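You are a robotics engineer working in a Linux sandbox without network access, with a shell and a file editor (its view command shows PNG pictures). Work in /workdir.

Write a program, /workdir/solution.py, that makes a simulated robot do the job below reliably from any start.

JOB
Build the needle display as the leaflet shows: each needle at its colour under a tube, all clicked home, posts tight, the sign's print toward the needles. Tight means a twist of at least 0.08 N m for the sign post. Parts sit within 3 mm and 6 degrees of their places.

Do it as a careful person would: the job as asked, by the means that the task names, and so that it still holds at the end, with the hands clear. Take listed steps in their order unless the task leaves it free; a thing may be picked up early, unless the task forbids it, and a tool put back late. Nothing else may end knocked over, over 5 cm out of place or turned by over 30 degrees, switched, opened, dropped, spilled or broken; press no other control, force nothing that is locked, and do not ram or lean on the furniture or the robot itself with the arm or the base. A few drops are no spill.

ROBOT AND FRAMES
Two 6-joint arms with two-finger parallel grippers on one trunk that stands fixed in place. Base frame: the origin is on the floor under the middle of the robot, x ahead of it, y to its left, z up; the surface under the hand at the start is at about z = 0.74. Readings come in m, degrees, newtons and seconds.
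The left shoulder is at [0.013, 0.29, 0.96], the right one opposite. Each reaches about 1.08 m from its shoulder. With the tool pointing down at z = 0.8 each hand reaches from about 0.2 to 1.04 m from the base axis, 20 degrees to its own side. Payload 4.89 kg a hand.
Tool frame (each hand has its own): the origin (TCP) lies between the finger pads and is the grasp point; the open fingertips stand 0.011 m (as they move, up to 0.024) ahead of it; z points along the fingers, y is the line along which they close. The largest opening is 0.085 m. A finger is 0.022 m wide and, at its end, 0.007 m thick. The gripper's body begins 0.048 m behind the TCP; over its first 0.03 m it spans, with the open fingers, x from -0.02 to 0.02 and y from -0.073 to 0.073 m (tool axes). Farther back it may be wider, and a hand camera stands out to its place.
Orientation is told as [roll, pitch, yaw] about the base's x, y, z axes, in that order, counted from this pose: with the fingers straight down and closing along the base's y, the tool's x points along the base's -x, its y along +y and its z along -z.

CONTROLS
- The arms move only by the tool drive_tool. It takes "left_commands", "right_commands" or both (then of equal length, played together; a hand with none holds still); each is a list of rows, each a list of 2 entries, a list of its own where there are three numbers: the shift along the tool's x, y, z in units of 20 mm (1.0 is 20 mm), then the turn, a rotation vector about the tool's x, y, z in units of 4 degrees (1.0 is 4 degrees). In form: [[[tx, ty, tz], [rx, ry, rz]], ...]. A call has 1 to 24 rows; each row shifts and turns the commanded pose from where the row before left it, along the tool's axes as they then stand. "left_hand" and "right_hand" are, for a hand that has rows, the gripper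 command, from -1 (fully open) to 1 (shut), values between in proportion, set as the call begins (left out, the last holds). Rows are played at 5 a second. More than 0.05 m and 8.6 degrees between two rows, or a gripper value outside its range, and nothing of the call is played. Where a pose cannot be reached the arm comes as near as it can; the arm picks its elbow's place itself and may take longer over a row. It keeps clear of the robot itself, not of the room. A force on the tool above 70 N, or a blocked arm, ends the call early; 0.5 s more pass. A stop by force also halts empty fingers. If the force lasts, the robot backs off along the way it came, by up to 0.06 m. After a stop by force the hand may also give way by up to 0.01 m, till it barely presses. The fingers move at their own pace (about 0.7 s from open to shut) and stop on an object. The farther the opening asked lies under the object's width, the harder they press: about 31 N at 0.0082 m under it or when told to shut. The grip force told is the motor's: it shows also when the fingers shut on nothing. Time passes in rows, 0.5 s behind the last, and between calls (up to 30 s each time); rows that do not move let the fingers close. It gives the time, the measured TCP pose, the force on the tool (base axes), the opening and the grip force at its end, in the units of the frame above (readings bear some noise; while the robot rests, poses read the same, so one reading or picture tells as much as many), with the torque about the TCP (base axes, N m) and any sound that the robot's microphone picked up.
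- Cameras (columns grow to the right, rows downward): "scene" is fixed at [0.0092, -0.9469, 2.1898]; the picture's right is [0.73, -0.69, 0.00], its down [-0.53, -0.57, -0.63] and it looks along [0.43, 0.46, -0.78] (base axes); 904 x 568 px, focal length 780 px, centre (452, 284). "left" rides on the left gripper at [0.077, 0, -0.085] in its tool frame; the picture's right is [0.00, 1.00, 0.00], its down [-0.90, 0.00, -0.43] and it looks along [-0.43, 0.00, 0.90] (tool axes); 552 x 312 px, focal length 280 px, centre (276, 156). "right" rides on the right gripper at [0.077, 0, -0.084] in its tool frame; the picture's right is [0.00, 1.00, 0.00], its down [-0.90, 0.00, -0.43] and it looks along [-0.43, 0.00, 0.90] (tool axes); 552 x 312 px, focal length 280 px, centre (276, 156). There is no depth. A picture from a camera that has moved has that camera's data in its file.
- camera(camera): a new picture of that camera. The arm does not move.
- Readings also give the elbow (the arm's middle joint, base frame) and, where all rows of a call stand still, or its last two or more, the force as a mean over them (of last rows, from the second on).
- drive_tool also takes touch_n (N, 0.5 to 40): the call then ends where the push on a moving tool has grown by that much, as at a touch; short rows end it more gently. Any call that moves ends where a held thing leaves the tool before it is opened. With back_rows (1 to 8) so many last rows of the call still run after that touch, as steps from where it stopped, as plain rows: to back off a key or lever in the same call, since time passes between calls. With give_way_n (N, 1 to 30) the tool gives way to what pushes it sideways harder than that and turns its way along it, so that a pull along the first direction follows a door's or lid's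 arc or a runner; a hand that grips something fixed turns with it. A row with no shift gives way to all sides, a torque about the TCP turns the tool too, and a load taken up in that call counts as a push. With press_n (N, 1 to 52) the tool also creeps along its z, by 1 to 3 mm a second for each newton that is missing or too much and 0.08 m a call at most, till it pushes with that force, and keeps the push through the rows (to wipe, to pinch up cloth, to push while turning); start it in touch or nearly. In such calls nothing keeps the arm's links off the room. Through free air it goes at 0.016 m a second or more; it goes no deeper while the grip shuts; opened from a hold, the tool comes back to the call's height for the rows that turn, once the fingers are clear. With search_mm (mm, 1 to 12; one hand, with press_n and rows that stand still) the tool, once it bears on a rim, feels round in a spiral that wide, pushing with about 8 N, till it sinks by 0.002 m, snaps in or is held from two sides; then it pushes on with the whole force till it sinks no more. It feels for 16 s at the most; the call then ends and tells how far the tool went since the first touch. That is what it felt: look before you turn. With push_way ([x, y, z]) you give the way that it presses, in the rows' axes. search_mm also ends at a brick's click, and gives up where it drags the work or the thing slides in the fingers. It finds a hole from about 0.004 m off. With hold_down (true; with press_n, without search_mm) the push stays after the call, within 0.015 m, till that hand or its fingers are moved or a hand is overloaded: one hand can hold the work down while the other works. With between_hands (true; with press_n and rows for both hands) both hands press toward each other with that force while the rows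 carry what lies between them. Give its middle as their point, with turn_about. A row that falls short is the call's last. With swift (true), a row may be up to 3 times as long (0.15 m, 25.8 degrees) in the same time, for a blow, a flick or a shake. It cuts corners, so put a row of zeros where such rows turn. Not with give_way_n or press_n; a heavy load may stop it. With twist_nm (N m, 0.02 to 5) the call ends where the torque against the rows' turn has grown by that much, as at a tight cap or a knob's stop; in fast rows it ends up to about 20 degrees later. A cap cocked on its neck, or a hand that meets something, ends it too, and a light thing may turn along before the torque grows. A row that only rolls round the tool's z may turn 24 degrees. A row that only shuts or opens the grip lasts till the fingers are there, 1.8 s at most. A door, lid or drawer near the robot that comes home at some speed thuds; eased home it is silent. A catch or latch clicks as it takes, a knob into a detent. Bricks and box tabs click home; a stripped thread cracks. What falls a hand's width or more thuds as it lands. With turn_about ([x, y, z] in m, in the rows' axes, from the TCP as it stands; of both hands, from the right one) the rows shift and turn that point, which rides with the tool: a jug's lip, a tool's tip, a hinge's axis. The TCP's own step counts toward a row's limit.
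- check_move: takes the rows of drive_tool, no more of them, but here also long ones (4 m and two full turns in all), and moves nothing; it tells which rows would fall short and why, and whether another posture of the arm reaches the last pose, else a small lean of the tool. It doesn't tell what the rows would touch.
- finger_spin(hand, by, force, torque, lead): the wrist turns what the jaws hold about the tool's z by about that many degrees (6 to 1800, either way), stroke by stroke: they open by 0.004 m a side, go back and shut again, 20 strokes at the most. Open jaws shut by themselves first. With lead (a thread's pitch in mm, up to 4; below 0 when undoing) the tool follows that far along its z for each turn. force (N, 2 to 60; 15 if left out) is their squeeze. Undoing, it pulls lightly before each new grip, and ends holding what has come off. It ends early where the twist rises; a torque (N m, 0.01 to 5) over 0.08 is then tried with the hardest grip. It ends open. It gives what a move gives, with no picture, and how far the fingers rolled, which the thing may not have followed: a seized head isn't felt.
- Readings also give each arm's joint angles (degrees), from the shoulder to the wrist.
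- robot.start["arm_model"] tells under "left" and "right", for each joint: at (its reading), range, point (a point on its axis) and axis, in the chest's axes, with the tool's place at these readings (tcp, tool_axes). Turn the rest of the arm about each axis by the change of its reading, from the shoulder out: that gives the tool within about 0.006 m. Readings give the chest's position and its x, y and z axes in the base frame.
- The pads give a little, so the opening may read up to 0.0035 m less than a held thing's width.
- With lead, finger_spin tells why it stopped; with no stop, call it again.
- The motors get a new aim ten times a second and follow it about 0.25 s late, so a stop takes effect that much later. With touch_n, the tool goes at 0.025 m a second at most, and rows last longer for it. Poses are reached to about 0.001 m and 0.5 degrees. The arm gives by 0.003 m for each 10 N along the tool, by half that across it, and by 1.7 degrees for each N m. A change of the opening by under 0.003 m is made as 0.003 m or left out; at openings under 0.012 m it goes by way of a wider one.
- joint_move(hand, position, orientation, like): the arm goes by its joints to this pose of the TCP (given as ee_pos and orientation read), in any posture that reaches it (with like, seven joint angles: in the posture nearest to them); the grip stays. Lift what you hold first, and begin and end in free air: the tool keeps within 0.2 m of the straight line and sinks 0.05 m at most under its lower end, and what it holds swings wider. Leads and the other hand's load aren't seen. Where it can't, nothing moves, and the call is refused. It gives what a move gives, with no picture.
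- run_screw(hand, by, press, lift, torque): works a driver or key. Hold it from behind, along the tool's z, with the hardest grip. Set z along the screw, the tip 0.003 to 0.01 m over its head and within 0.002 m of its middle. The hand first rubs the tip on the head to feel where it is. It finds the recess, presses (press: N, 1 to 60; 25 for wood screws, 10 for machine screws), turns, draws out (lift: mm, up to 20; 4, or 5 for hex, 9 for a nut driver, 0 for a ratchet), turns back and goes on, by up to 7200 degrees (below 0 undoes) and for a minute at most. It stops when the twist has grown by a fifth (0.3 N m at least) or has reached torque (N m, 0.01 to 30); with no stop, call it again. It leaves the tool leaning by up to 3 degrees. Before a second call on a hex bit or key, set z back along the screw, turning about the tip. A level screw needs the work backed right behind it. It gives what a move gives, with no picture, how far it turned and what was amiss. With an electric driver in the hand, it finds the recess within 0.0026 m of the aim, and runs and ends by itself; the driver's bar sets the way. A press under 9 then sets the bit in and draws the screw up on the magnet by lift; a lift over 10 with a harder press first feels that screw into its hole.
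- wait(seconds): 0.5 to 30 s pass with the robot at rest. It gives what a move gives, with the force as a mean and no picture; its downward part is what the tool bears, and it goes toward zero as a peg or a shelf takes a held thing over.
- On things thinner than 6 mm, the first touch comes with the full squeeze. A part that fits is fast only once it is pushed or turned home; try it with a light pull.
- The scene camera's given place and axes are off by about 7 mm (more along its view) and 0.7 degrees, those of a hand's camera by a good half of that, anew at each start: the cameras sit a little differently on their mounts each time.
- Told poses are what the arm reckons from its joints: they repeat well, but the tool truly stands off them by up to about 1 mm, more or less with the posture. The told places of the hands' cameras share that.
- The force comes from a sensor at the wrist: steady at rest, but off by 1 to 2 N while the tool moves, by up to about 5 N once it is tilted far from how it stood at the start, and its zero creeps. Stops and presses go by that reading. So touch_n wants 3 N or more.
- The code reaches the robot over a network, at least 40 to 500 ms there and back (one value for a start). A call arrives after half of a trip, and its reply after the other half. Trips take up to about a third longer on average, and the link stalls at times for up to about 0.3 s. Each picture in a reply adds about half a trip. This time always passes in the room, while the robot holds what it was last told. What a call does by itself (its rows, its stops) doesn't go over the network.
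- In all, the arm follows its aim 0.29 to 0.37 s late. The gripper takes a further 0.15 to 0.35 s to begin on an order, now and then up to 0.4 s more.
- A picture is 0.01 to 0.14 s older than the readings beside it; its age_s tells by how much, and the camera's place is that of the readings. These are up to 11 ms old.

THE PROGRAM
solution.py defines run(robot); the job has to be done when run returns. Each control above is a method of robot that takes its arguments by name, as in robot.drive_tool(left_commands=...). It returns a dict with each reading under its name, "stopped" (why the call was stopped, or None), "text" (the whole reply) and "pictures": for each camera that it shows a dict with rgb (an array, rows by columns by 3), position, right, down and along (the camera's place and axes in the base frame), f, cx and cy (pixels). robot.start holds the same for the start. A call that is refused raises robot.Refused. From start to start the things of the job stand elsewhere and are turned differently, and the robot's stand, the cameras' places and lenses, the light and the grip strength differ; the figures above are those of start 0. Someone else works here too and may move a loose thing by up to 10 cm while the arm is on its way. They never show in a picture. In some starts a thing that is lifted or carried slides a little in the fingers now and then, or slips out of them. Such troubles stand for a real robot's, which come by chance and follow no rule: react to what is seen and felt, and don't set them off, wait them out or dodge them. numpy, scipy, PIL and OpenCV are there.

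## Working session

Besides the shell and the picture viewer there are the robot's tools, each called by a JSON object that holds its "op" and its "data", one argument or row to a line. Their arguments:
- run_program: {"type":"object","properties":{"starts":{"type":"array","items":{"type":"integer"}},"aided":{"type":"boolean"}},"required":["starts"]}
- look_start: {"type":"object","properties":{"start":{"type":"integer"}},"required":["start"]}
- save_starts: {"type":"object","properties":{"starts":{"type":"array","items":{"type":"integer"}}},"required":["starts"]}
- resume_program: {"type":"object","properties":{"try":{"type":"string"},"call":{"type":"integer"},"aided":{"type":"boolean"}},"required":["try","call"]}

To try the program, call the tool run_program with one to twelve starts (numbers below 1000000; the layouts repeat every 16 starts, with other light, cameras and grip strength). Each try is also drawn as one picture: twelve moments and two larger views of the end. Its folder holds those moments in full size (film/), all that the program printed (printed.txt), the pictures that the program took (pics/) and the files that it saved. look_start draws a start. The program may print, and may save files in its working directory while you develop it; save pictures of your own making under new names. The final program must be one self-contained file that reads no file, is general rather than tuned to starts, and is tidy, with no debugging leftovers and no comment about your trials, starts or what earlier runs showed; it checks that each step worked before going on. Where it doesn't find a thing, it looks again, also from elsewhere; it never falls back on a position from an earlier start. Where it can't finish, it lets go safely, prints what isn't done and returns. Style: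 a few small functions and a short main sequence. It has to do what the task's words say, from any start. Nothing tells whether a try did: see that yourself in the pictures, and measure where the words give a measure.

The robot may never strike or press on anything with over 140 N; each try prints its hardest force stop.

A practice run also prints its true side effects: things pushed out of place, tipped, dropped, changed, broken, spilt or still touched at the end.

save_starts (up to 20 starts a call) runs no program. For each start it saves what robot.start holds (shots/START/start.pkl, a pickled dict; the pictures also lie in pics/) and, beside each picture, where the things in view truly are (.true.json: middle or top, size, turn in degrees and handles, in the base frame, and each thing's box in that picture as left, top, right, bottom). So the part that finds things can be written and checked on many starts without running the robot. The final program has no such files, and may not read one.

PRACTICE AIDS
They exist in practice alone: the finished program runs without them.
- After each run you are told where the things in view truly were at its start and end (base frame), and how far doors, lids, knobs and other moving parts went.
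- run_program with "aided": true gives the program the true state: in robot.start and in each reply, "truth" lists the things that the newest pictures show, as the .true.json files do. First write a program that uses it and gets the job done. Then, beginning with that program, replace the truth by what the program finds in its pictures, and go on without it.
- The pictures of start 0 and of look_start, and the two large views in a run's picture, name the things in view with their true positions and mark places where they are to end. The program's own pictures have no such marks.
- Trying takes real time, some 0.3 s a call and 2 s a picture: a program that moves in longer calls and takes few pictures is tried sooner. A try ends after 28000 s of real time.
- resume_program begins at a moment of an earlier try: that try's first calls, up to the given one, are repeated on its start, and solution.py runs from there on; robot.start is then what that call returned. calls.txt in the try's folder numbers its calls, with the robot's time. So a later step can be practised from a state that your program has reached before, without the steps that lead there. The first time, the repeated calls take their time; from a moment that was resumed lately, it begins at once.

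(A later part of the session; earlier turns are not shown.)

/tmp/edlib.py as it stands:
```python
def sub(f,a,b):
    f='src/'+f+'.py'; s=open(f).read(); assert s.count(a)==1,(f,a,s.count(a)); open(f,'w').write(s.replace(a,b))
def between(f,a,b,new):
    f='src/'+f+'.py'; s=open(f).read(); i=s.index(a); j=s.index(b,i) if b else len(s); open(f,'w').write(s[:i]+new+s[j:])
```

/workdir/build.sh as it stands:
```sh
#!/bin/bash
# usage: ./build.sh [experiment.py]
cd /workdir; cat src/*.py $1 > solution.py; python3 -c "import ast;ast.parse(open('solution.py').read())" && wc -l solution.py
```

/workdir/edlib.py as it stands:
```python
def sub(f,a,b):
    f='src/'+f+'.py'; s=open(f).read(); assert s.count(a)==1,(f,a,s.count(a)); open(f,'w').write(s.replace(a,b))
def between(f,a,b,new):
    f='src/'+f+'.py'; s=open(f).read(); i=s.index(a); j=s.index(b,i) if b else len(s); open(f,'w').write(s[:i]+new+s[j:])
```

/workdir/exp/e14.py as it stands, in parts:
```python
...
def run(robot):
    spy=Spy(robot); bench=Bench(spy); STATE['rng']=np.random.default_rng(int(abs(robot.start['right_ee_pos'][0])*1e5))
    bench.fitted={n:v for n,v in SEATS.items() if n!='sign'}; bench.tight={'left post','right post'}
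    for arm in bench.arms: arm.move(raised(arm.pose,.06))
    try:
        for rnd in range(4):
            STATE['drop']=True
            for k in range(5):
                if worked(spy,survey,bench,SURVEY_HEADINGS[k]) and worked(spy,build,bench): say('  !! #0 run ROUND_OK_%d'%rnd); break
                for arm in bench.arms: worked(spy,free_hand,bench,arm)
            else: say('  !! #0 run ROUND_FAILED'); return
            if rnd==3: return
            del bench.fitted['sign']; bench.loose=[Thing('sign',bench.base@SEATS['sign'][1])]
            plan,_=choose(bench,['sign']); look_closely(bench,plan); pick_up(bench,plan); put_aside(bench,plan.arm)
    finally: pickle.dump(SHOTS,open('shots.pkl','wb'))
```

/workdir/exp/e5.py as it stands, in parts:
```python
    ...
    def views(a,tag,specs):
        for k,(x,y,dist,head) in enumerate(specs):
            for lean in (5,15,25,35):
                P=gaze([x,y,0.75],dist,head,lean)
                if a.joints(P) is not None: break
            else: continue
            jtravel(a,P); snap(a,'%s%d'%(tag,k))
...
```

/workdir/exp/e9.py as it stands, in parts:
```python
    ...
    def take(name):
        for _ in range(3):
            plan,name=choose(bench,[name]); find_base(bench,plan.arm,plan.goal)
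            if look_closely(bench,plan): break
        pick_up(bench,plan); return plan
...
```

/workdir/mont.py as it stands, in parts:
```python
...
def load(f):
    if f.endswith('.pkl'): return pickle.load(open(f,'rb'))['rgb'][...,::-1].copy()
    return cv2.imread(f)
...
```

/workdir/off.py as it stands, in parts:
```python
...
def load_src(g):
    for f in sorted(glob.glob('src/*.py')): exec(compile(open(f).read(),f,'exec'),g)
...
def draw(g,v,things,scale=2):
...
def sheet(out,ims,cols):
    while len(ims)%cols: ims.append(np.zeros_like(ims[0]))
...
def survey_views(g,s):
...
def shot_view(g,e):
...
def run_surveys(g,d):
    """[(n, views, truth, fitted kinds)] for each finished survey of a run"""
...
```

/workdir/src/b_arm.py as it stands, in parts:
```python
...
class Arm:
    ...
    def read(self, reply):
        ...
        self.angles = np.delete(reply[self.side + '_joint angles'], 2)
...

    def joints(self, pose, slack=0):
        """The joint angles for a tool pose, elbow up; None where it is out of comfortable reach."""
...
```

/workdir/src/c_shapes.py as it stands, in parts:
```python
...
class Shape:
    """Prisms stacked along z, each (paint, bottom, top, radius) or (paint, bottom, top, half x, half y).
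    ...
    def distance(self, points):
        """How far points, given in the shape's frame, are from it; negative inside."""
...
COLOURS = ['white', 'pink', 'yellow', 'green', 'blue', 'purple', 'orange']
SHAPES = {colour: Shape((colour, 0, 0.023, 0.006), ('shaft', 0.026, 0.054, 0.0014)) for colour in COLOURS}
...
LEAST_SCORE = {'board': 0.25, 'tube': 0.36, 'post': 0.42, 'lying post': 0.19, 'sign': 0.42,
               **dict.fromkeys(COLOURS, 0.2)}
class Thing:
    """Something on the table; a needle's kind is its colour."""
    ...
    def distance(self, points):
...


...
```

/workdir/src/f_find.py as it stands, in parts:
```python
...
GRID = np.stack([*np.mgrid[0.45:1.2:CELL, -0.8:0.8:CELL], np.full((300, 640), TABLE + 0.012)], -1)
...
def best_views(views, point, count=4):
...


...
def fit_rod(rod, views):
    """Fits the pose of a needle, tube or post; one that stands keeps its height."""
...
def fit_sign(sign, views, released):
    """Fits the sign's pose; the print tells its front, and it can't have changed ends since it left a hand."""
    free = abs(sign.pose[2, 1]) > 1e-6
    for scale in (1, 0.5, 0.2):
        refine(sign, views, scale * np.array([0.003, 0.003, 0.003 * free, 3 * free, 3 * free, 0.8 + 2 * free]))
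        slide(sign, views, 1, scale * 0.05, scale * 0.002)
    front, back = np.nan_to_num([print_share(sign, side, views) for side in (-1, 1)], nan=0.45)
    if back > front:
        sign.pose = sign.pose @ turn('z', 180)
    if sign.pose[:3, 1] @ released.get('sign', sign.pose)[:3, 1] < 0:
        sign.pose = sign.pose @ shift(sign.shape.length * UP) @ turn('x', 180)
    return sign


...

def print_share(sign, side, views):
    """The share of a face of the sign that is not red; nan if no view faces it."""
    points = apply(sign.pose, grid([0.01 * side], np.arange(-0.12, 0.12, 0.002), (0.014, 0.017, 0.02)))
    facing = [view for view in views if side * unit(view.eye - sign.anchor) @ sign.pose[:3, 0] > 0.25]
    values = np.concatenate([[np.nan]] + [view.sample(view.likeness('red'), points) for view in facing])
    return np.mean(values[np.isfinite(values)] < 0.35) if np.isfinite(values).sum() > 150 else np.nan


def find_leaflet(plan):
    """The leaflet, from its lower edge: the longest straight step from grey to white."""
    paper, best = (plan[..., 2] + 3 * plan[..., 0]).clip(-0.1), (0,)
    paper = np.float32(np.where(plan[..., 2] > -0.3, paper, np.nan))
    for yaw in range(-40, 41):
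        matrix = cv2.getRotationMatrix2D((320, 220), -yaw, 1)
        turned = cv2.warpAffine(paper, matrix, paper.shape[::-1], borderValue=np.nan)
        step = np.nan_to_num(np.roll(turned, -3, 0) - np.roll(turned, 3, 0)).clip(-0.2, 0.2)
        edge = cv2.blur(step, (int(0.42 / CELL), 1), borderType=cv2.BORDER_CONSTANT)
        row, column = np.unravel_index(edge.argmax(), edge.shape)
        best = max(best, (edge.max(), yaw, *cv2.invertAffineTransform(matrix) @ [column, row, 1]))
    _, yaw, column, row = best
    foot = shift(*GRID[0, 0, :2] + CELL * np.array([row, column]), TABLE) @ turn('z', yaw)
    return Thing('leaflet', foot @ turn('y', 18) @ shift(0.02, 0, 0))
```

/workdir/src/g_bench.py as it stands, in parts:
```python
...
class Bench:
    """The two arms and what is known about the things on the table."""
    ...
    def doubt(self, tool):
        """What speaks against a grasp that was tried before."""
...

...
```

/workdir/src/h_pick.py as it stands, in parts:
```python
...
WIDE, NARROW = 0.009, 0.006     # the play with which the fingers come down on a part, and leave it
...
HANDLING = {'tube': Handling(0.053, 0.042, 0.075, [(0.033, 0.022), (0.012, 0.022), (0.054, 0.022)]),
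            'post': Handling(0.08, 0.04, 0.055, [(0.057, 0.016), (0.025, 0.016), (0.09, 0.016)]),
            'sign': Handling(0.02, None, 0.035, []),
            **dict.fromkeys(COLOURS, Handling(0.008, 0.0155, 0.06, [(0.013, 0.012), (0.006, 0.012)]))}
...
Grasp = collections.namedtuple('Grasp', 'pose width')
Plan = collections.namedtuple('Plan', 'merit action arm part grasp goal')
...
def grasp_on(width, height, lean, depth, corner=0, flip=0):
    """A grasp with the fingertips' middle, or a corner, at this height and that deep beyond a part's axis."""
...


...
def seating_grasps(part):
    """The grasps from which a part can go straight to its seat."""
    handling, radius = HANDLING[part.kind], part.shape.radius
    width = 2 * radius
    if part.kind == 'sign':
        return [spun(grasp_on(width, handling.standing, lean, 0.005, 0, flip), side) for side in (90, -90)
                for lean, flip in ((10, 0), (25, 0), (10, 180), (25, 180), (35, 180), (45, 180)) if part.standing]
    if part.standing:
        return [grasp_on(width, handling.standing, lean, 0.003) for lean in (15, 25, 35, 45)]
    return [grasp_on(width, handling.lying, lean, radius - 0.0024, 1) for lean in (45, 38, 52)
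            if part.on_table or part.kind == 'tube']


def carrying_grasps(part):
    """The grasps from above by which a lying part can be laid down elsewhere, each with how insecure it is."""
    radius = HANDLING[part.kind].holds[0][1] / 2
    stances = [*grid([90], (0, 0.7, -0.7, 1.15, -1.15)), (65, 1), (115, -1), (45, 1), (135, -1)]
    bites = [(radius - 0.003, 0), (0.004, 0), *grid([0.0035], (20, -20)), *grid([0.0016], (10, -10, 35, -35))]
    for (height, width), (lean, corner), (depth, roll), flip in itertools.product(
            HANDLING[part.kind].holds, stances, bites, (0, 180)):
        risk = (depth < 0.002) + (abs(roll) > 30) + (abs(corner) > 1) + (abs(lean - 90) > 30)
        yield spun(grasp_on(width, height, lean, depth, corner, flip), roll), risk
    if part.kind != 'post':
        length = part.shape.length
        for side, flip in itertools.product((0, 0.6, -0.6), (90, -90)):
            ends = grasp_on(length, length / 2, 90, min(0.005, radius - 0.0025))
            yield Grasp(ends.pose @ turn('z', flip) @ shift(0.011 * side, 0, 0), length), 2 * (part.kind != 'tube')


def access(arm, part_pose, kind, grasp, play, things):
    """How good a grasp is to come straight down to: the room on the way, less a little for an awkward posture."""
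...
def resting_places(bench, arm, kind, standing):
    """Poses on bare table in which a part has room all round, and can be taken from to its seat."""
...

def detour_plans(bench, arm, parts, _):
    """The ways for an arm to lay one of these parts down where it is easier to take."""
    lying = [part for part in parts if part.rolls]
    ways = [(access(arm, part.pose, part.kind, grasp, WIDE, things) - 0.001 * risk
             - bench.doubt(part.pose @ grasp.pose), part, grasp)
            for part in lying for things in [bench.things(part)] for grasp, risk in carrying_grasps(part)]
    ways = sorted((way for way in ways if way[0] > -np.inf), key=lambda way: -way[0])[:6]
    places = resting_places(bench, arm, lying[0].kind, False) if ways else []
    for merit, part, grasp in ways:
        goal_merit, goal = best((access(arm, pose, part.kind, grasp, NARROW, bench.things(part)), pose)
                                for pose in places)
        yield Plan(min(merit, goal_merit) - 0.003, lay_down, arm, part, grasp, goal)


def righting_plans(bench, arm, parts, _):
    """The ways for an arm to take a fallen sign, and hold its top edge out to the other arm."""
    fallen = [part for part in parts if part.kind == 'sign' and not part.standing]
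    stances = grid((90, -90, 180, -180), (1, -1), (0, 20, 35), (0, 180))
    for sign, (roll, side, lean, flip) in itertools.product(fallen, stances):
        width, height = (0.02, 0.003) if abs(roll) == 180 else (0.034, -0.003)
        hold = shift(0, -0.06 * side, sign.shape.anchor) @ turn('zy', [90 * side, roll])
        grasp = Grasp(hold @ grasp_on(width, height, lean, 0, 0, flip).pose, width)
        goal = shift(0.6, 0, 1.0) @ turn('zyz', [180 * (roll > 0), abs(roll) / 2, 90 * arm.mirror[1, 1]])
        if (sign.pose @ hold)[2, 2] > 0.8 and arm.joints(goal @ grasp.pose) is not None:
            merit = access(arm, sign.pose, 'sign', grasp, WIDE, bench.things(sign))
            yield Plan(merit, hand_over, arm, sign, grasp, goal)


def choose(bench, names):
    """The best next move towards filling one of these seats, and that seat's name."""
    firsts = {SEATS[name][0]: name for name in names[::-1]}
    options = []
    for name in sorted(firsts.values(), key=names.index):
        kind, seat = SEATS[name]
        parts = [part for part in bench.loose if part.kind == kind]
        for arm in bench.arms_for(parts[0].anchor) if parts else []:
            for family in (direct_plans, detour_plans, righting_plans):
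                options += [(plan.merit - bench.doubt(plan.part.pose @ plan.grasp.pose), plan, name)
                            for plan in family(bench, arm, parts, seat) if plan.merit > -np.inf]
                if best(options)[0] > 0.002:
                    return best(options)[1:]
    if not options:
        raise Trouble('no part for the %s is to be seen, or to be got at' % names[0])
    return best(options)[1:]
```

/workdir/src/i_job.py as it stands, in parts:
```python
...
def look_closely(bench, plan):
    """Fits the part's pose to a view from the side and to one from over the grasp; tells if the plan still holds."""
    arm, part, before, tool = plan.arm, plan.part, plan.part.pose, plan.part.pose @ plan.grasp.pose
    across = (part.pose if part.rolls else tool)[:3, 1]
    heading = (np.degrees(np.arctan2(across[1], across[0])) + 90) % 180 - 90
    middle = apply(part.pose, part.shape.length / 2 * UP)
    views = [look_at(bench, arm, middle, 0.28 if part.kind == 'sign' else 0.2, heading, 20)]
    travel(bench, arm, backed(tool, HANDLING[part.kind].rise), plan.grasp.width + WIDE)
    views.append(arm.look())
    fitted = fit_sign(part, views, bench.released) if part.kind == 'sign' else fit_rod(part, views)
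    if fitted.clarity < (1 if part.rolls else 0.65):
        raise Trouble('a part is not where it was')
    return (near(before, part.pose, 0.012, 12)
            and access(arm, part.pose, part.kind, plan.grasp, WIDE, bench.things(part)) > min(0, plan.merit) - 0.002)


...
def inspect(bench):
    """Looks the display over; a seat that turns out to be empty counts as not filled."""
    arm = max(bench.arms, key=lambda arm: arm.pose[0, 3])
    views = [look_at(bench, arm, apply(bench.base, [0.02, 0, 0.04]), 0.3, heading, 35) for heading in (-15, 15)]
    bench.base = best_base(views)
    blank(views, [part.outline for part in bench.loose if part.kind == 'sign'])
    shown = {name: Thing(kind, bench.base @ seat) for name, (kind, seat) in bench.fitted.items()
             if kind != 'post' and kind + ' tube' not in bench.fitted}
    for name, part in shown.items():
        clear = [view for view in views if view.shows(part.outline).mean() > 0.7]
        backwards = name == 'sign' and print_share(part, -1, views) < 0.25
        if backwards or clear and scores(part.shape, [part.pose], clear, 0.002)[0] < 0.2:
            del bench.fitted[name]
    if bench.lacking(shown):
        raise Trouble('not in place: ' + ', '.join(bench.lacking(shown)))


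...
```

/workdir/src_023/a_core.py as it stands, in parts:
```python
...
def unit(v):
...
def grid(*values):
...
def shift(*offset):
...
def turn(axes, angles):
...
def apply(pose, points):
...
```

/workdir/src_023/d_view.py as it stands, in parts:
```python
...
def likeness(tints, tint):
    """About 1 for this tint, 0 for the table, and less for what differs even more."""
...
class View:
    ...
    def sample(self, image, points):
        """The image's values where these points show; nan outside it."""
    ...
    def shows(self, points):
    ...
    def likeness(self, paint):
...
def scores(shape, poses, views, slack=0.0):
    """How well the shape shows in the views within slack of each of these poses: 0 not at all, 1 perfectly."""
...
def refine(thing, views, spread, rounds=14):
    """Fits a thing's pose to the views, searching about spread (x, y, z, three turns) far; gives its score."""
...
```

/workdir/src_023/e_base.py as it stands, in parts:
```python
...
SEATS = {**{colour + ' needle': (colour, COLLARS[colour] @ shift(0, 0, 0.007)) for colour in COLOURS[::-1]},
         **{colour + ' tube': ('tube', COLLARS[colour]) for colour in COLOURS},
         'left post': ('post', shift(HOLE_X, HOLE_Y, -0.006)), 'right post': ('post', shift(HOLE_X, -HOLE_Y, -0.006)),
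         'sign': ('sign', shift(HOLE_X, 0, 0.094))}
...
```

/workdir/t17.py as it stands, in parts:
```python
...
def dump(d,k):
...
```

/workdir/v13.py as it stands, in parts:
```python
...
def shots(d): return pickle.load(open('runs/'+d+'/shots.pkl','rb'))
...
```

View /workdir/view/x.png

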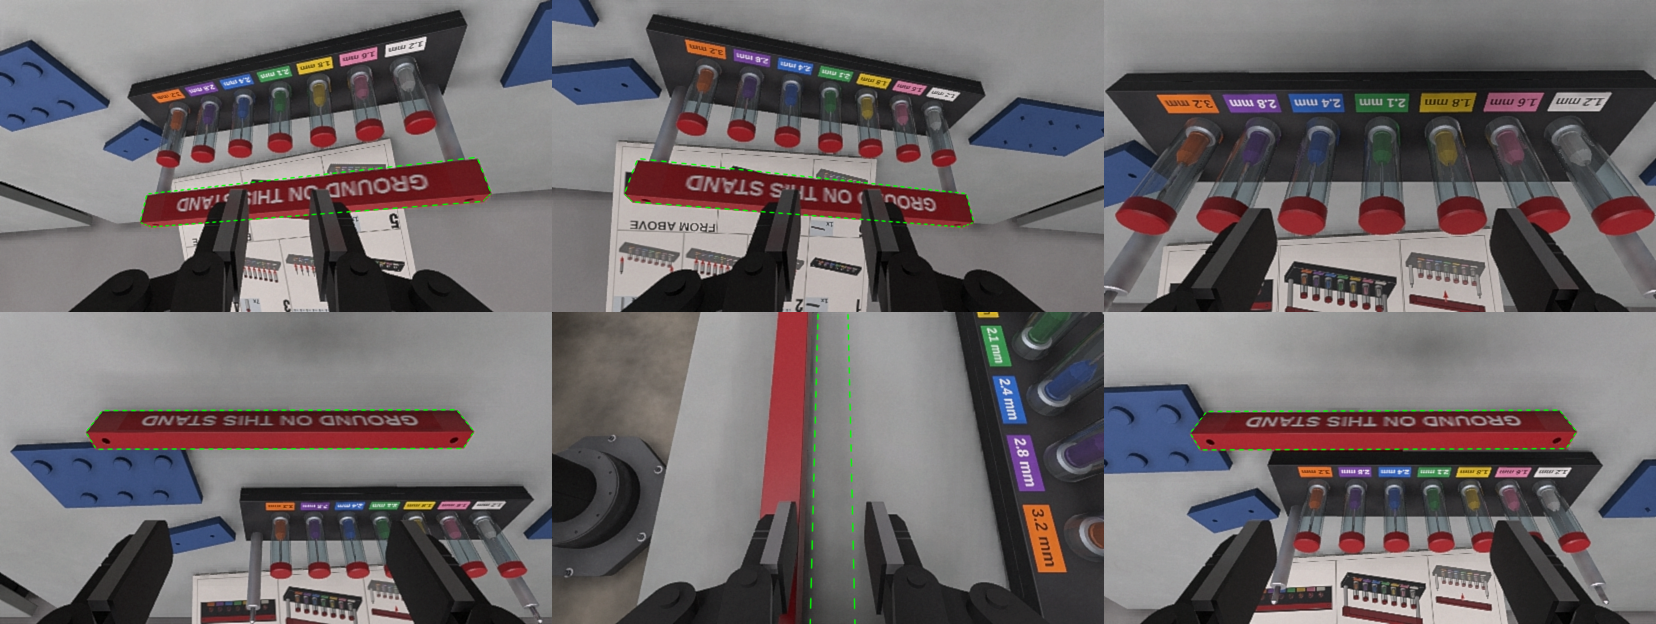

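```bash
cd /workdir && export OMP_NUM_THREADS=1 && cat > t31.py <<'EOF'
from off import *
G=globals(); load_src(G)
import sys,re
np.set_printoptions(precision=2,suppress=True,linewidth=170)
def true_sign(t):
    if t['tilt']>10: return None
    return Thing('sign',shift(t['centre'])@turn('z',t['yaw']+90)@shift(0,0,-.017))
def stats(sign,side,views):
    points = apply(sign.pose, grid([0.01 * side], np.arange(-0.12, 0.12, 0.002), (0.014, 0.017, 0.02)))
    facing = [view for view in views if side * unit(view.eye - sign.anchor) @ sign.pose[:3, 0] > 0.25]
    values = np.concatenate([[np.nan]] + [view.sample(view.likeness('red'), points) for view in facing])
    return '%.2f(%d)'%(print_share(sign,side,views),np.isfinite(values).sum())
for d in sys.argv[1:]:
    o=[]
    if d.isdigit(): R=[survey_views(G,int(d))]
    else: R=[([shot_view(G,e) for e in E[-18 if len(E)>24 else 0:]],[t for e in E[-18:] for t in e['truth']]) for n,E,T,after in run_surveys(G,'runs/'+d)[:7]]
    for V,T in R:
        s=[true_sign(t) for t in T if 'header' in t['name']][-1:]
        if s and s[0]: s=s[0]; refine(s,best_views(V,s.anchor,6),np.array([.001,.001,0,0,0,.5])); o.append('%s/%s'%(stats(s,-1,best_views(V,s.anchor,6)),stats(s,1,best_views(V,s.anchor,6))))
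    print(d,*o,flush=True)
EOF
(python3 t31.py 027_start88 0 17 18 20 24 25 26 27 29 30 31 > /tmp/a.txt 2>&1 & python3 t31.py 020_start80 020_start82 020_start83 020_start87 023_start100 023_start101 023_start102 023_start109 023_start97 > /tmp/b.txt 2>&1; wait); cat /tmp/a.txt /tmp/b.txt
```

```text
027_start88 0.75(498)/0.14(1440) 0.82(1846)/nan(0) 0.80(1080)/nan(0) 0.84(858)/1.00(204) 0.76(1483)/nan(0) 0.84(478)/1.00(518)
0 0.71(720)/0.00(534)
17 0.52(499)/0.00(981)
18 0.84(358)/0.01(742)
20 0.69(360)/0.00(832)
24 0.68(437)/0.20(1007)
25 0.57(733)/0.07(1067)
26 0.73(720)/0.00(486)
27 0.81(720)/0.00(678)
29 0.75(720)/0.00(532)
30 nan(0)/0.00(656)
31 0.63(537)/0.00(720)
020_start80 0.81(720)/0.00(540) 0.79(1273)/nan(0)
020_start82 0.73(720)/0.13(533) 0.76(1016)/nan(0)
020_start83 0.79(321)/0.00(775) 0.79(1395)/nan(0) 0.78(1413)/nan(0) 0.78(1399)/nan(0)
020_start87 0.75(720)/0.00(864) 0.81(1063)/nan(0) 0.80(1080)/nan(0)
023_start100 nan(0)/0.00(878)
023_start101 0.62(720)/0.01(384) 0.68(1074)/nan(0)
023_start102 0.63(493)/0.00(720) nan(0)/0.00(1194) nan(0)/0.00(1194) nan(0)/0.00(1197) nan(0)/0.00(1190) nan(0)/0.00(1190)
023_start109 0.71(720)/0.00(516) 0.69(904)/nan(0) 0.70(904)/nan(0)
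023_start97 0.57(505)/0.01(1001)
```

```bash
cd /workdir && export OMP_NUM_THREADS=1 && cat > t32.py <<'EOF'
from off import *
G=globals(); load_src(G)
import sys,re
np.set_printoptions(precision=2,suppress=True,linewidth=170)
def true_sign(t): return Thing('sign',shift(t['centre'])@turn('z',t['yaw']+90)@shift(0,0,-.017))
ims=[]
for d,k in (('027_start88',3),('027_start88',5),('027_start88',0),('020_start82',0),('023_start97',0),('023_start102',0)):
    n,E,T,after=run_surveys(G,'runs/'+d)[k]; V=[shot_view(G,e) for e in E]
    s=[true_sign(t) for e in E for t in e['truth'] if 'header' in t['name']][-1]; refine(s,best_views(V,s.anchor,6),np.array([.001,.001,0,0,0,.5]))
    for v in best_views(V,s.anchor,6):
        for side in (-1,1):
            c=side * unit(v.eye - s.anchor) @ s.pose[:3, 0]
            if c>.25:
                P=apply(s.pose, grid([0.01 * side], np.arange(-0.12, 0.12, 0.002), (0.014, 0.017, 0.02)))
                r=v.sample(v.likeness('red'),P); l=v.sample(v.tint[...,2],P); ok=np.isfinite(r)
                if ok.sum()>20: print(d,k,side,'cos %.2f'%c,ok.sum(),'red',np.percentile(r[ok],[10,50,90]),'light',np.percentile(l[ok],[10,50,90]))
                if side==1 and k in(3,5): ims.append(draw(G,v,[s],1))
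sheet('view/x.png',ims,2)
EOF
python3 t32.py
```

```text
027_start88 3 -1 cos 0.60 360 red [0.11 0.23 0.66] light [-1.14 -0.53 -0.3 ]
027_start88 3 -1 cos 0.55 360 red [0.11 0.21 0.59] light [-1.08 -0.55 -0.36]
027_start88 3 -1 cos 0.56 360 red [0.12 0.19 0.45] light [-0.86 -0.47 -0.32]
027_start88 5 -1 cos 0.39 261 red [0.09 0.2  0.68] light [-1.1  -0.47 -0.25]
027_start88 5 -1 cos 0.39 297 red [0.1  0.17 0.55] light [-0.83 -0.29 -0.12]
027_start88 5 -1 cos 0.36 323 red [0.13 0.22 0.52] light [-0.91 -0.45 -0.24]
027_start88 5 -1 cos 0.68 288 red [0.11 0.24 0.77] light [-1.12 -0.56 -0.27]
027_start88 5 -1 cos 0.67 314 red [0.11 0.2  0.59] light [-0.93 -0.41 -0.22]
027_start88 0 -1 cos 0.51 243 red [0.09 0.18 0.69] light [-1.31 -0.76 -0.47]
027_start88 0 -1 cos 0.46 255 red [0.09 0.16 0.63] light [-1.33 -0.76 -0.56]
027_start88 0 1 cos 0.26 360 red [0.34 0.39 0.41] light [-0.79 -0.76 -0.71]
027_start88 0 1 cos 0.27 360 red [0.32 0.37 0.41] light [-0.73 -0.64 -0.58]
027_start88 0 1 cos 0.63 360 red [0.71 0.75 0.78] light [-1.18 -1.14 -1.11]
027_start88 0 1 cos 0.62 360 red [0.74 0.77 0.8 ] light [-1.12 -1.09 -1.05]
020_start82 0 1 cos 0.59 241 red [0.53 0.55 0.59] light [-1.35 -1.27 -1.2 ]
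020_start82 0 1 cos 0.42 292 red [0.33 0.4  0.47] light [-1.22 -1.13 -1.02]
020_start82 0 -1 cos 0.54 360 red [0.09 0.17 0.57] light [-1.08 -0.5  -0.27]
020_start82 0 -1 cos 0.59 360 red [0.15 0.29 0.82] light [-1.25 -0.66 -0.33]
023_start97 0 -1 cos 0.64 243 red [0.11 0.29 0.8 ] light [-1.36 -0.87 -0.47]
023_start97 0 1 cos 0.33 360 red [0.38 0.5  0.56] light [-1.06 -0.99 -0.92]
023_start97 0 -1 cos 0.62 262 red [0.12 0.3  0.78] light [-1.34 -0.85 -0.48]
023_start97 0 1 cos 0.32 360 red [0.39 0.47 0.61] light [-1.06 -0.89 -0.8 ]
023_start97 0 1 cos 0.30 281 red [0.42 0.45 0.47] light [-1.04 -0.96 -0.88]
023_start102 0 -1 cos 0.53 249 red [0.1  0.22 0.78] light [-1.4  -0.79 -0.48]
023_start102 0 -1 cos 0.54 244 red [0.1  0.26 0.8 ] light [-1.39 -0.84 -0.42]
023_start102 0 1 cos 0.49 360 red [0.63 0.68 0.71] light [-1.   -0.96 -0.92]
023_start102 0 1 cos 0.48 360 red [0.61 0.65 0.69] light [-1.09 -1.06 -1.02]Traceback (most recent call last):
  File "/workdir/t32.py", line 18, in <module>
    sheet('view/x.png',ims,2)
    ~~~~~^^^^^^^^^^^^^^^^^^^^
  File "/workdir/off.py", line 38, in sheet
    cv2.imwrite(out,np.vstack([np.hstack(ims[i:i+cols]) for i in range(0,len(ims),cols)]))
                    ~~~~~~~~~^^^^^^^^^^^^^^^^^^^^^^^^^^^^^^^^^^^^^^^^^^^^^^^^^^^^^^^^^^^^
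    return _nx.concatenate(arrs, 0, dtype=dtype, casting=casting)
           ~~~~~~~~~~~~~~~^^^^^^^^^^^^^^^^^^^^^^^^^^^^^^^^^^^^^^^
ValueError: need at least one array to concatenate
```

View /workdir/view/x.png

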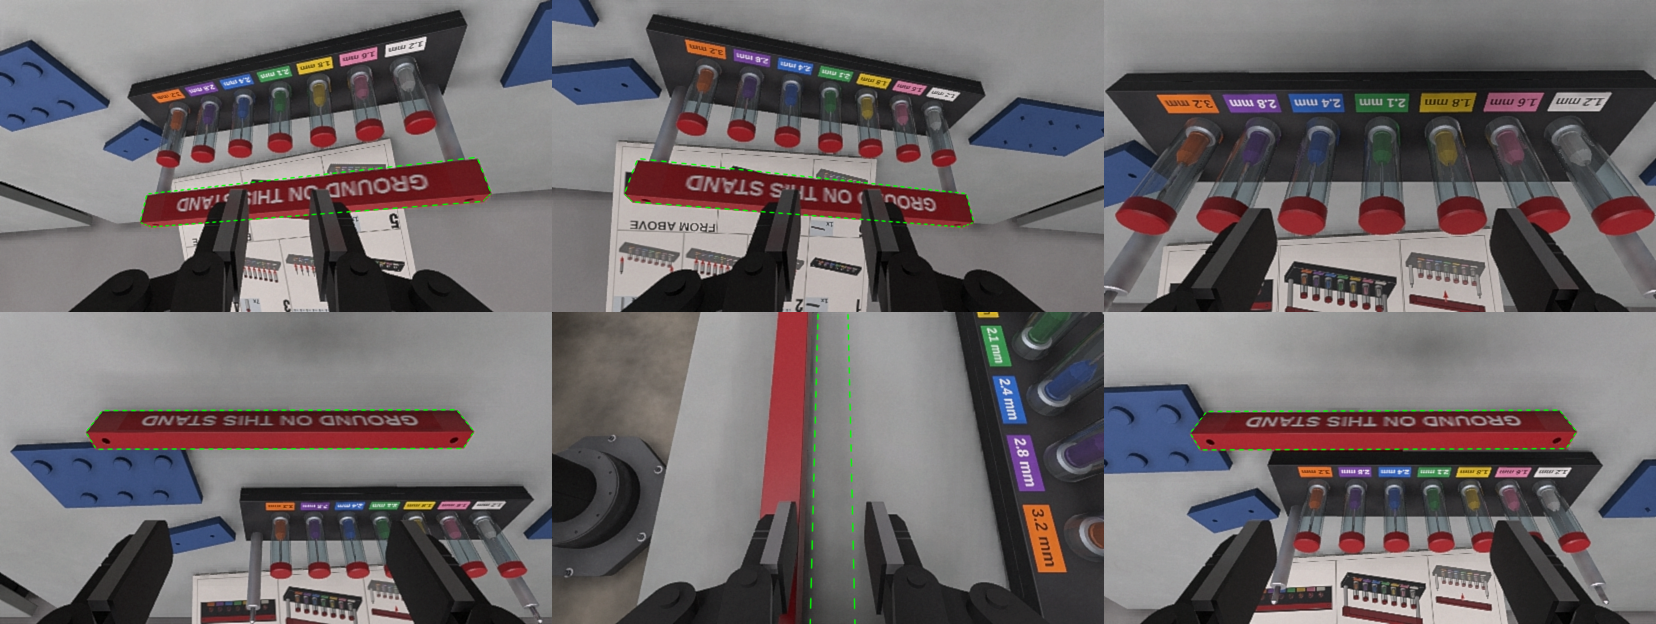

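```bash
cd /workdir && export OMP_NUM_THREADS=1 && cat > t33.py <<'EOF'
from off import *
G=globals(); load_src(G)
import sys,re,warnings; warnings.simplefilter('ignore')
np.set_printoptions(precision=2,suppress=True,linewidth=170)
def true_sign(t):
    return Thing('sign',shift(t['centre'])@turn('z',t['yaw']+90)@shift(0,0,-.017)) if t['tilt']<3 else None
rows=[]
for d in sys.argv[2:]:
    S=pickle.load(open('runs/'+d+'/shots.pkl','rb')); errs={s:[f['err'] for f in S if f['side']==s][-1] for s in('left','right')}
    for e in S[:26]+S[-12:]:
        T=[t for t in e['truth'] if 'header' in t['name']]
        s=T and true_sign(T[0])
        if not s or e['held']: continue
        e['err']=errs[e['side']]; v=shot_view(G,e)
        if np.linalg.norm(v.eye-s.anchor)>.5: continue
        for side in (-1,1):
            c=side * unit(v.eye - s.anchor) @ s.pose[:3, 0]
            if c>.2:
                P=apply(s.pose, grid([0.01 * side], np.arange(-0.1, 0.1, 0.004), (0.014, 0.017, 0.02)))
                l=v.sample(v.tint[...,2],P).reshape(-1,3); df=np.abs(np.diff(l,axis=0))
                if np.isfinite(df).sum()>30: rows.append((side,c,np.linalg.norm(v.eye-s.anchor),np.isfinite(df).sum(),np.nanmedian(df),np.nanmean(df)))
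pickle.dump(rows,open(sys.argv[1],'wb'))
EOF
(python3 t33.py /tmp/ra.pkl $(cd runs; ls -d 020_* 027_* 018_*) & python3 t33.py /tmp/rb.pkl $(cd runs; ls -d 023_* 019_start65); wait); python3 - <<'EOF'
import pickle,numpy as np
np.set_printoptions(precision=3,suppress=True,linewidth=170)
R=np.array(pickle.load(open('/tmp/ra.pkl','rb'))+pickle.load(open('/tmp/rb.pkl','rb')))
for side in(-1,1):
  for lo,hi in((.2,.3),(.3,.4),(.4,.55),(.55,1)):
    m=(R[:,0]==side)&(R[:,1]>lo)&(R[:,1]<=hi)
    if m.any(): print(side,lo,m.sum(),'median',np.percentile(R[m,4],[0,5,50,95,100]),'mean',np.percentile(R[m,5],[0,5,50,95,100]))
EOF
```

```text
-1 0.2 15 median [0.098 0.099 0.171 0.24  0.259] mean [0.128 0.135 0.21  0.268 0.289]
-1 0.3 8 median [0.143 0.146 0.179 0.342 0.351] mean [0.174 0.175 0.218 0.39  0.395]
-1 0.4 46 median [0.157 0.203 0.314 0.514 0.562] mean [0.21  0.278 0.37  0.492 0.583]
-1 0.55 84 median [0.176 0.235 0.352 0.485 0.535] mean [0.247 0.32  0.408 0.514 0.569]
1 0.2 13 median [0.006 0.006 0.01  0.017 0.022] mean [0.008 0.008 0.011 0.018 0.023]
1 0.3 25 median [0.007 0.007 0.011 0.026 0.036] mean [0.008 0.009 0.013 0.034 0.042]
1 0.4 32 median [0.007 0.007 0.012 0.035 0.053] mean [0.008 0.009 0.014 0.04  0.055]
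1 0.55 27 median [0.008 0.008 0.014 0.03  0.031] mean [0.01  0.01  0.018 0.035 0.039]
```

```bash
cd /workdir && export OMP_NUM_THREADS=1 && python3 - <<'EOF'
from edlib import *
between('f_find','def print_share','def find_leaflet','''def lettering(sign, side, views):
    """How much the lightness changes along a face of the sign: over 0 for print, under 0 for none, 0 if unseen."""
    points = apply(sign.pose, grid([0.01 * side], (0.014, 0.017, 0.02), [0])[:, [0, 2, 1]][:, None]
                   + np.arange(-0.1, 0.1, 0.004)[:, None] * [0, 1, 0])
    steps = np.abs([np.diff(view.sample(view.tint[..., 2], points)) for view in views
                    if side * unit(view.eye - sign.anchor) @ sign.pose[:3, 0] > 0.25])
    return np.nanmedian(steps) - 0.075 if np.isfinite(steps).sum() > 40 else 0


'''.replace('''apply(sign.pose, grid([0.01 * side], (0.014, 0.017, 0.02), [0])[:, [0, 2, 1]][:, None]
                   + np.arange(-0.1, 0.1, 0.004)[:, None] * [0, 1, 0])''','''apply(sign.pose, grid([0.01 * side], np.arange(-0.1, 0.1, 0.004), (0.014, 0.017, 0.02)))''').replace('np.diff(view.sample(view.tint[..., 2], points))','np.diff(view.sample(view.tint[..., 2], points).reshape(-1, 3).T)'))
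between('f_find','    front, back = np.nan_to_num','        sign.pose = sign.pose @ turn(\'z\', 180)','''    if lettering(sign, 1, views) > lettering(sign, -1, views):
''')
sub('i_job',"backwards = name == 'sign' and print_share(part, -1, views) < 0.25","backwards = name == 'sign' and lettering(part, -1, views) < 0")
sub('i_job',"view.shows(part.outline).mean() > 0.7]","view.shows(part.outline).mean() > 0.45]")
between('h_pick','def carrying_grasps','    radius = HANDLING','''def sign_grasps(roll):
    """The off-centre grasps from above on a sign that has rolled so far about its length."""
    width, height = (0.034, -0.003) if abs(roll) == 90 else (0.02, 0.003)
    return [Grasp(shift(0, -offset * side, SHAPES['sign'].anchor) @ turn('zy', [90 * side, roll])
                  @ grasp_on(width, height, lean, 0, 0, flip).pose, width)
            for offset, side, lean, flip in grid((0.06, 0.12), (1, -1), (0, 20, 35), (0, 180))]


def carrying_grasps(part):
    """The grasps from above by which a part can be set down elsewhere as it is, each with how insecure it is."""
    if part.kind == 'sign':
        yield from ((grasp, 10 * abs(grasp.pose[1, 3])) for grasp in sign_grasps(0))
        return
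''')
between('h_pick','def detour_plans','    for merit, part, grasp in ways','''def detour_plans(bench, arm, parts, _):
    """The ways for an arm to set one of these parts down where it is easier to take."""
    parts = [part for part in parts if part.standing == (part.kind == 'sign')]
    ways = [(access(arm, part.pose, part.kind, grasp, WIDE, things) - 0.001 * risk
             - bench.doubt(part.pose @ grasp.pose), part, grasp)
            for part in parts for things in [bench.things(part)] for grasp, risk in carrying_grasps(part)]
    ways = sorted((way for way in ways if way[0] > -np.inf), key=lambda way: -way[0])[:6]
    places = resting_places(bench, arm, parts[0].kind, parts[0].standing) if ways else []
''')
between('h_pick','def righting_plans','def choose','''def righting_plans(bench, arm, parts, _):
    """The ways for an arm to take a fallen sign, and hold its top edge out to the other arm."""
    for sign, roll in itertools.product([part for part in parts if part.kind == 'sign'], (90, -90, 180, -180)):
        goal = shift(0.6, 0, 1.0) @ turn('zyz', [180 * (roll > 0), abs(roll) / 2, 90 * arm.mirror[1, 1]])
        for grasp in sign_grasps(roll) if (sign.pose @ turn('y', roll))[2, 2] > 0.8 else []:
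            if arm.joints(goal @ grasp.pose) is not None:
                merit = access(arm, sign.pose, 'sign', grasp, WIDE, bench.things(sign)) - 0.01 * abs(grasp.pose[1, 3])
                yield Plan(merit, hand_over, arm, sign, grasp, goal)


''')
EOF
grep -n "def lettering" -A8 src/f_find.py; grep -n "def fit_sign" -A13 src/f_find.py
cat > t34.py <<'EOF'
from wb import *
import time
for s in map(int,sys.argv[1:]):
    W,base,bare=pickle.load(open(f'view/w{s}.pkl','rb'))
    class Rb: start=pickle.load(open(f'shots/{s%16}/start.pkl','rb'))
    b=Bench(Rb); T=[Thing(k,p,Shape(*pc) if k in('board','studs') else None) for k,p,pc in W]; b.base=base; b.bare=bare
    b.fixtures=[t for t in T if t.kind in('board','studs','leaflet')]; sign=[t for t in T if t.kind=='sign'][0]
    for t in T:
        if t.kind in('tube','sign'): b.bare|=(t.distance(GRID)<.02)
    b.fitted={n:v for n,v in SEATS.items() if n!='sign'}; o=[]
    for d in (.022,.03,.04,.05,.06,.08):
        sign.pose=b.base@shift(-d,0,-.025); b.loose=[sign]; r=[]
        for _ in range(3):
            try: p,n=choose(b,['sign'])
            except Trouble: r.append('NONE'); break
            r.append('%s%s%.0f'%(p.action.__name__[0],p.arm.side[0].upper(),p.merit*1000))
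            if p.action is insert: break
            sign.pose=p.goal
        o.append('%.0f:%s'%(d*1000,'>'.join(r)))
    print(s,*o,flush=True)
EOF
./par.sh t34.py
```

```text
217:def lettering(sign, side, views):
218-    """How much the lightness changes along a face of the sign: over 0 for print, under 0 for none, 0 if unseen."""
219-    points = apply(sign.pose, grid([0.01 * side], np.arange(-0.1, 0.1, 0.004), (0.014, 0.017, 0.02)))
220-    steps = np.abs([np.diff(view.sample(view.tint[..., 2], points).reshape(-1, 3).T) for view in views
221-                    if side * unit(view.eye - sign.anchor) @ sign.pose[:3, 0] > 0.25])
222-    return np.nanmedian(steps) - 0.075 if np.isfinite(steps).sum() > 40 else 0
223-
224-
225-def find_leaflet(plan):
170:def fit_sign(sign, views, released):
171-    """Fits the sign's pose; the print tells its front, and it can't have changed ends since it left a hand."""
172-    free = abs(sign.pose[2, 1]) > 1e-6
173-    for scale in (1, 0.5, 0.2):
174-        refine(sign, views, scale * np.array([0.003, 0.003, 0.003 * free, 3 * free, 3 * free, 0.8 + 2 * free]))
175-        slide(sign, views, 1, scale * 0.05, scale * 0.002)
176-    if lettering(sign, 1, views) > lettering(sign, -1, views):
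177-        sign.pose = sign.pose @ turn('z', 180)
178-    if sign.pose[:3, 1] @ released.get('sign', sign.pose)[:3, 1] < 0:
179-        sign.pose = sign.pose @ shift(sign.shape.length * UP) @ turn('x', 180)
180-    return sign
181-
182-
183-def level_signs(plan):
0 22:NONE 30:NONE 40:lR-3>iR7 50:lR3>iR7 60:iR7 80:iR7
17 22:NONE 30:NONE 40:lL-3>iL7 50:lL3>iL7 60:iL7 80:iL7
18 22:NONE 30:NONE 40:lL-3>iL7 50:lL3>iL7 60:iL4 80:iL7
20 22:NONE 30:NONE 40:lR-3>iR7 50:lR3>iR7 60:iR7 80:iR7
24 22:NONE 30:NONE 40:lR-3>iR7 50:lR3>iR7 60:iR4 80:iR7
25 22:NONE 30:NONE 40:lL-3>iL7 50:lL3>iL7 60:iL7 80:iL7
26 22:NONE 30:NONE 40:lR-3>iR7 50:lR3>iR7 60:iR7 80:iR7
27 22:NONE 30:NONE 40:lL-3>iL7 50:lR3>iR7 60:iR5 80:iR7
29 22:NONE 30:NONE 40:lL-3>iL7 50:lR3>iR7 60:iR5 80:iR7
30 22:NONE 30:NONE 40:lL-3>iL7 50:lR3>iR7 60:iR5 80:iR7
31 22:NONE 30:NONE 40:lR-3>iR7 50:lR3>iR7 60:iR7 80:iR7
```

```bash
cd /workdir && export OMP_NUM_THREADS=1 && cat > t35.py <<'EOF'
from off import *
G=globals(); load_src(G)
import sys,re
rows=[]
for d in sys.argv[2:]:
    S=pickle.load(open('runs/'+d+'/shots.pkl','rb')); L=open('runs/'+d+'/log.txt').read().split('\n')
    for i,l in enumerate(L):
        m=re.match(r'#(\d+) choose (\w+) (\w+) (\w+) from (\S+)',l)
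        if not m: continue
        E=[e for e in S if e['n']>int(m[1])][:4]; k=1 if m[4]=='insert' else 0
        nxt=[x for x in L[i+1:i+4] if 'close' in x]
        if not nxt or len(E)<k+2 or E[k+1]['held']: continue
        V=[shot_view(G,e) for e in E[k:k+2]]; a=np.array(eval(m[5]))/1000
        part=min(V[1].things,key=lambda t:np.linalg.norm(t.anchor-a))
        if np.linalg.norm(part.anchor-a)>.002: continue
        (fit_sign(part,V,{}) if part.kind=='sign' else fit_rod(part,V))
        c=[scores(part.shape,[part.pose],[v])[0]/LEAST_SCORE[part.look] for v in V]
        rows.append((d,m[1],'needle' if part.kind in COLOURS else part.kind,part.standing,part.clarity,*c,V[1].shows(part.outline).mean(),nxt[0].strip()))
pickle.dump(rows,open(sys.argv[1],'wb'))
EOF
(python3 t35.py /tmp/ra.pkl $(cd runs; ls -d 020_* 027_* 019_start6*) & python3 t35.py /tmp/rb.pkl $(cd runs; ls -d 023_* ); wait); python3 - <<'EOF'
import pickle,numpy as np
np.set_printoptions(precision=2,suppress=True,linewidth=170)
R=pickle.load(open('/tmp/ra.pkl','rb'))+pickle.load(open('/tmp/rb.pkl','rb'))
for k in sorted({(r[2],bool(r[3])) for r in R}):
    A=np.array([r[4:8] for r in R if (r[2],r[3])==k]); print(k,len(A),*[np.percentile(A[:,i],[0,3,10,50]) for i in range(4)])
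for r in R:
    if min(r[5:7])<.65: print(r[:4],np.array(r[4:8]),r[8])
EOF
```

```text
('needle', False) 11 [0.4  0.78 1.67 2.33] [-0.01  0.53  1.79  2.13] [0.78 0.91 1.21 2.25] [0.83 0.83 0.84 1.  ]
('needle', True) 114 [1.66 1.79 1.98 2.32] [1.15 1.41 1.59 1.97] [0.92 1.32 1.65 2.23] [1. 1. 1. 1.]
('post', False) 13 [1.44 1.51 1.66 2.14] [1.03 1.1  1.23 1.83] [1.59 1.69 1.87 2.15] [0.55 0.57 0.64 0.93]
('post', True) 30 [0.06 0.93 1.12 1.45] [0.   0.08 0.89 1.32] [0.02 0.86 1.15 1.43] [0.36 0.77 1.   1.  ]
('sign', False) 3 [1.39 1.4  1.43 1.57] [1.28 1.3  1.33 1.54] [1.47 1.47 1.48 1.49] [0.45 0.45 0.45 0.47]
('sign', True) 18 [1.1  1.34 1.59 1.78] [1.34 1.46 1.59 1.75] [0.   0.74 1.48 1.8 ] [0.45 0.45 0.46 0.66]
('tube', False) 144 [0.65 1.43 1.5  1.68] [0.47 1.25 1.4  1.53] [0.69 1.19 1.36 1.54] [0.82 0.99 1.   1.  ]
('tube', True) 20 [0.7  0.85 1.01 1.22] [0.75 0.81 0.96 1.27] [0.47 0.56 0.67 0.93] [1. 1. 1. 1.]
('019_start65', '770', 'post', np.True_) [1.17 0.   1.17 0.36] close 0.36 moved [0.0,-3.0,0.0] 0.0deg err [-4,5,-0] tilt 0/9
('019_start68', '217', 'needle', np.False_) [ 0.4  -0.01  0.78  0.86] !! #224 look_closely a part is not where it was
('020_start82', '201', 'tube', np.True_) [1.02 1.26 0.62 1.  ] close 0.37 moved [-1.4,-0.8,0.0] 0.0deg err [-1,-1,0] tilt 0/0
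('027_start88', '252', 'sign', np.True_) [1.1  1.93 0.   0.52] close 0.46 moved [0.7,0.0,0.0] 0.0deg (no truth)
('023_start101', '194', 'tube', np.True_) [0.7  0.75 0.47 1.  ] close 0.25 moved [0.0,0.2,0.0] 0.0deg err [-1,0,0] tilt 0/0
('023_start102', '511', 'tube', np.False_) [0.65 0.47 0.69 1.  ] !! #517 look_closely a part is not where it was
('023_start109', '568', 'post', np.True_) [0.06 0.09 0.02 0.99] !! #577 look_closely a part is not where it was
```

```bash
cd /workdir && export OMP_NUM_THREADS=1 && python3 - <<'EOF'
from edlib import *
sub('i_job',"    if fitted.clarity < (1 if part.rolls else 0.65):","    if fitted.clarity < (1 if part.rolls else 0.65) or scores(part.shape, [part.pose], views[1:])[0] < 0.08:")
EOF
sed -i 's/\*1e5))$/*1e5)+1)/; s/range(4):/range(5):/; s/rnd==3/rnd==4/' exp/e14.py; ./build.sh "exp/debug.py exp/e14.py"
```

```text
1602 solution.py
```

{"op": "resume_program", "data": {
  "try": "020_start88",
  "call": 562,
  "aided": true
}}

```text
start 88: the program ran to its end; ended at 2909 s after 718 calls; force stops 0; side effects: none; picture: runs/028_start88/film.png
truly, at the start (base frame, m): header sign middle [0.735, -0.01, 0.757], turned 92.0 degrees; white sample needle middle [0.935, 0.283, 0.779], turned -87.0 degrees; pink sample needle middle [0.88, 0.258, 0.779], turned -87.0 degrees; yellow sample needle middle [0.937, 0.238, 0.779], turned -87.0 degrees; green sample needle middle [0.876, 0.348, 0.779], turned -87.0 degrees; blue sample needle middle [0.882, 0.213, 0.779], turned -87.0 degrees; purple sample needle middle [0.878, 0.303, 0.779], turned -87.0 degrees; orange sample needle middle [0.933, 0.328, 0.779], turned -87.0 degrees; cover tube middle [0.737, -0.248, 0.752], turned -49.0 degrees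; cover tube middle [0.691, -0.328, 0.752], turned -72.0 degrees; cover tube middle [0.701, -0.447, 0.752], turned 26.0 degrees; cover tube middle [0.746, -0.521, 0.752], turned -58.0 degrees; cover tube middle [0.83, -0.302, 0.764], turned -42.0 degrees; cover tube middle [0.856, -0.367, 0.789], turned -87.0 degrees; cover tube middle [0.87, -0.492, 0.752], turned -105.0 degrees; sign post middle [0.947, -0.275, 0.805], turned -68.0 degrees
truly, at the end (base frame, m): header sign middle [0.875, -0.05, 0.856], turned -89.0 degrees; pink sample needle middle [0.882, 0.034, 0.799], turned -102.0 degrees; yellow sample needle middle [0.883, -0.008, 0.799], turned -117.0 degrees; green sample needle middle [0.883, -0.05, 0.799], turned -97.0 degrees; blue sample needle middle [0.884, -0.092, 0.799], turned -133.0 degrees; purple sample needle middle [0.884, -0.134, 0.799], turned -116.0 degrees; orange sample needle middle [0.884, -0.176, 0.799], turned -116.0 degrees; cover tube middle [0.883, -0.05, 0.802], turned 120.0 degrees; cover tube middle [0.882, 0.034, 0.802], turned -107.0 degrees; cover tube middle [0.884, -0.092, 0.802], turned -103.0 degrees; cover tube middle [0.883, -0.008, 0.802], turned -104.0 degrees; cover tube middle [0.884, -0.176, 0.802], turned -119.0 degrees; cover tube middle [0.882, 0.076, 0.802], turned -56.0 degrees; cover tube middle [0.884, -0.134, 0.802], turned 148.0 degrees; sign post middle [0.923, 0.108, 0.815], turned -33.0 degrees; sign post middle [0.927, -0.208, 0.815], turned -60.0 degrees
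Setback: dropped on purpose.
Setback: a part is not where it was.
Setback: dropped on purpose.
Setback: not in place: pink tube.
Setback: not in place: pink needle.
Setback: no part for the pink needle is to be seen, or to be got at.
Setback: no part for the pink needle is to be seen, or to be got at.
```

```bash
cd /workdir; python3 brief.py runs/028_start88; cat > t36.py <<'EOF'
from off import *
G=globals(); load_src(G)
import sys
d,lo,hi=sys.argv[1],int(sys.argv[2]),int(sys.argv[3])
S=pickle.load(open('runs/'+d+'/shots.pkl','rb')); ims=[]
for e in S:
    if lo<=e['n']<=hi:
        v=shot_view(G,e); ims.append(draw(G,v,[t for t in v.things if t.kind in sys.argv[4:]],1)); cv2.putText(ims[-1],str(e['n']),(5,20),0,.6,(0,255,255),2)
sheet('view/x.png',ims,3); print(len(ims))
EOF
```

```text
== runs/028_start88

#56 survey si64 [859.7,-51.2] 
#65 siS R|35 m6.6 c.69[-0,0,0] 
!! #82 go DROP_sign_at_[816.0,-25.0,863.0] 
!! #84 travel dropped on purpose 
#128 survey si74_[704,-10,750] [859.2,-51.2] 
#136 siS RHAND_OVER90 m6.8 c.77[1,0,0] t7.8 
#160 siS L~w20:0 m3.8 c.72[-0,0,0] t8.1 
#179 siS L~w20:0 m3.7 c.72[1,1,0] t7.8 
#195 siS L~w20:0 m3.8 
!! #199 look_closely a part is not where it was 
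#284 survey si59 [859.6,-51.1] 
#293 siS L~w20:0 m3.8 c.73[0,0,0] t7.9 
#310 siS L~w20:0 m3.7 c.73[0,1,0] t8.2 
#326 siS R|35 m6.6 c.69[-1,0,0] h[0,0,-0] t6.0 t6.0 H[0.4,0.4,0.0] 
!! #0 run ROUND_OK_0 
#359 siS R|45 m6.7 c.73[-0,-1,-0] t7.9 
#418 survey si71 [859.5,-51.4] 
#426 siS R|45 m6.7 c.71[-0,-2,0] 
!! #441 go DROP_sign_at_[917.0,-52.0,905.0] 
!! #443 travel dropped on purpose 
#487 survey si54_[947,-18,806] [859.4,-51.3] 
!! #491 inspect not in place: pink tube 
#577 survey si86_[876,-49,855] [859.5,-51.3] 
!! #582 inspect not in place: pink needle 
#628 survey si87_[875,-52,855] pi21 [859.5,-51.3] 
!! #628 choose no part for the pink needle is to be seen, or to be got at 
#714 survey si88_[874,-51,856] pi21_[882,36,783] [859.0,-51.5] 
!! #714 choose no part for the pink needle is to be seen, or to be got at 
!! #0 run ROUND_FAILED
```

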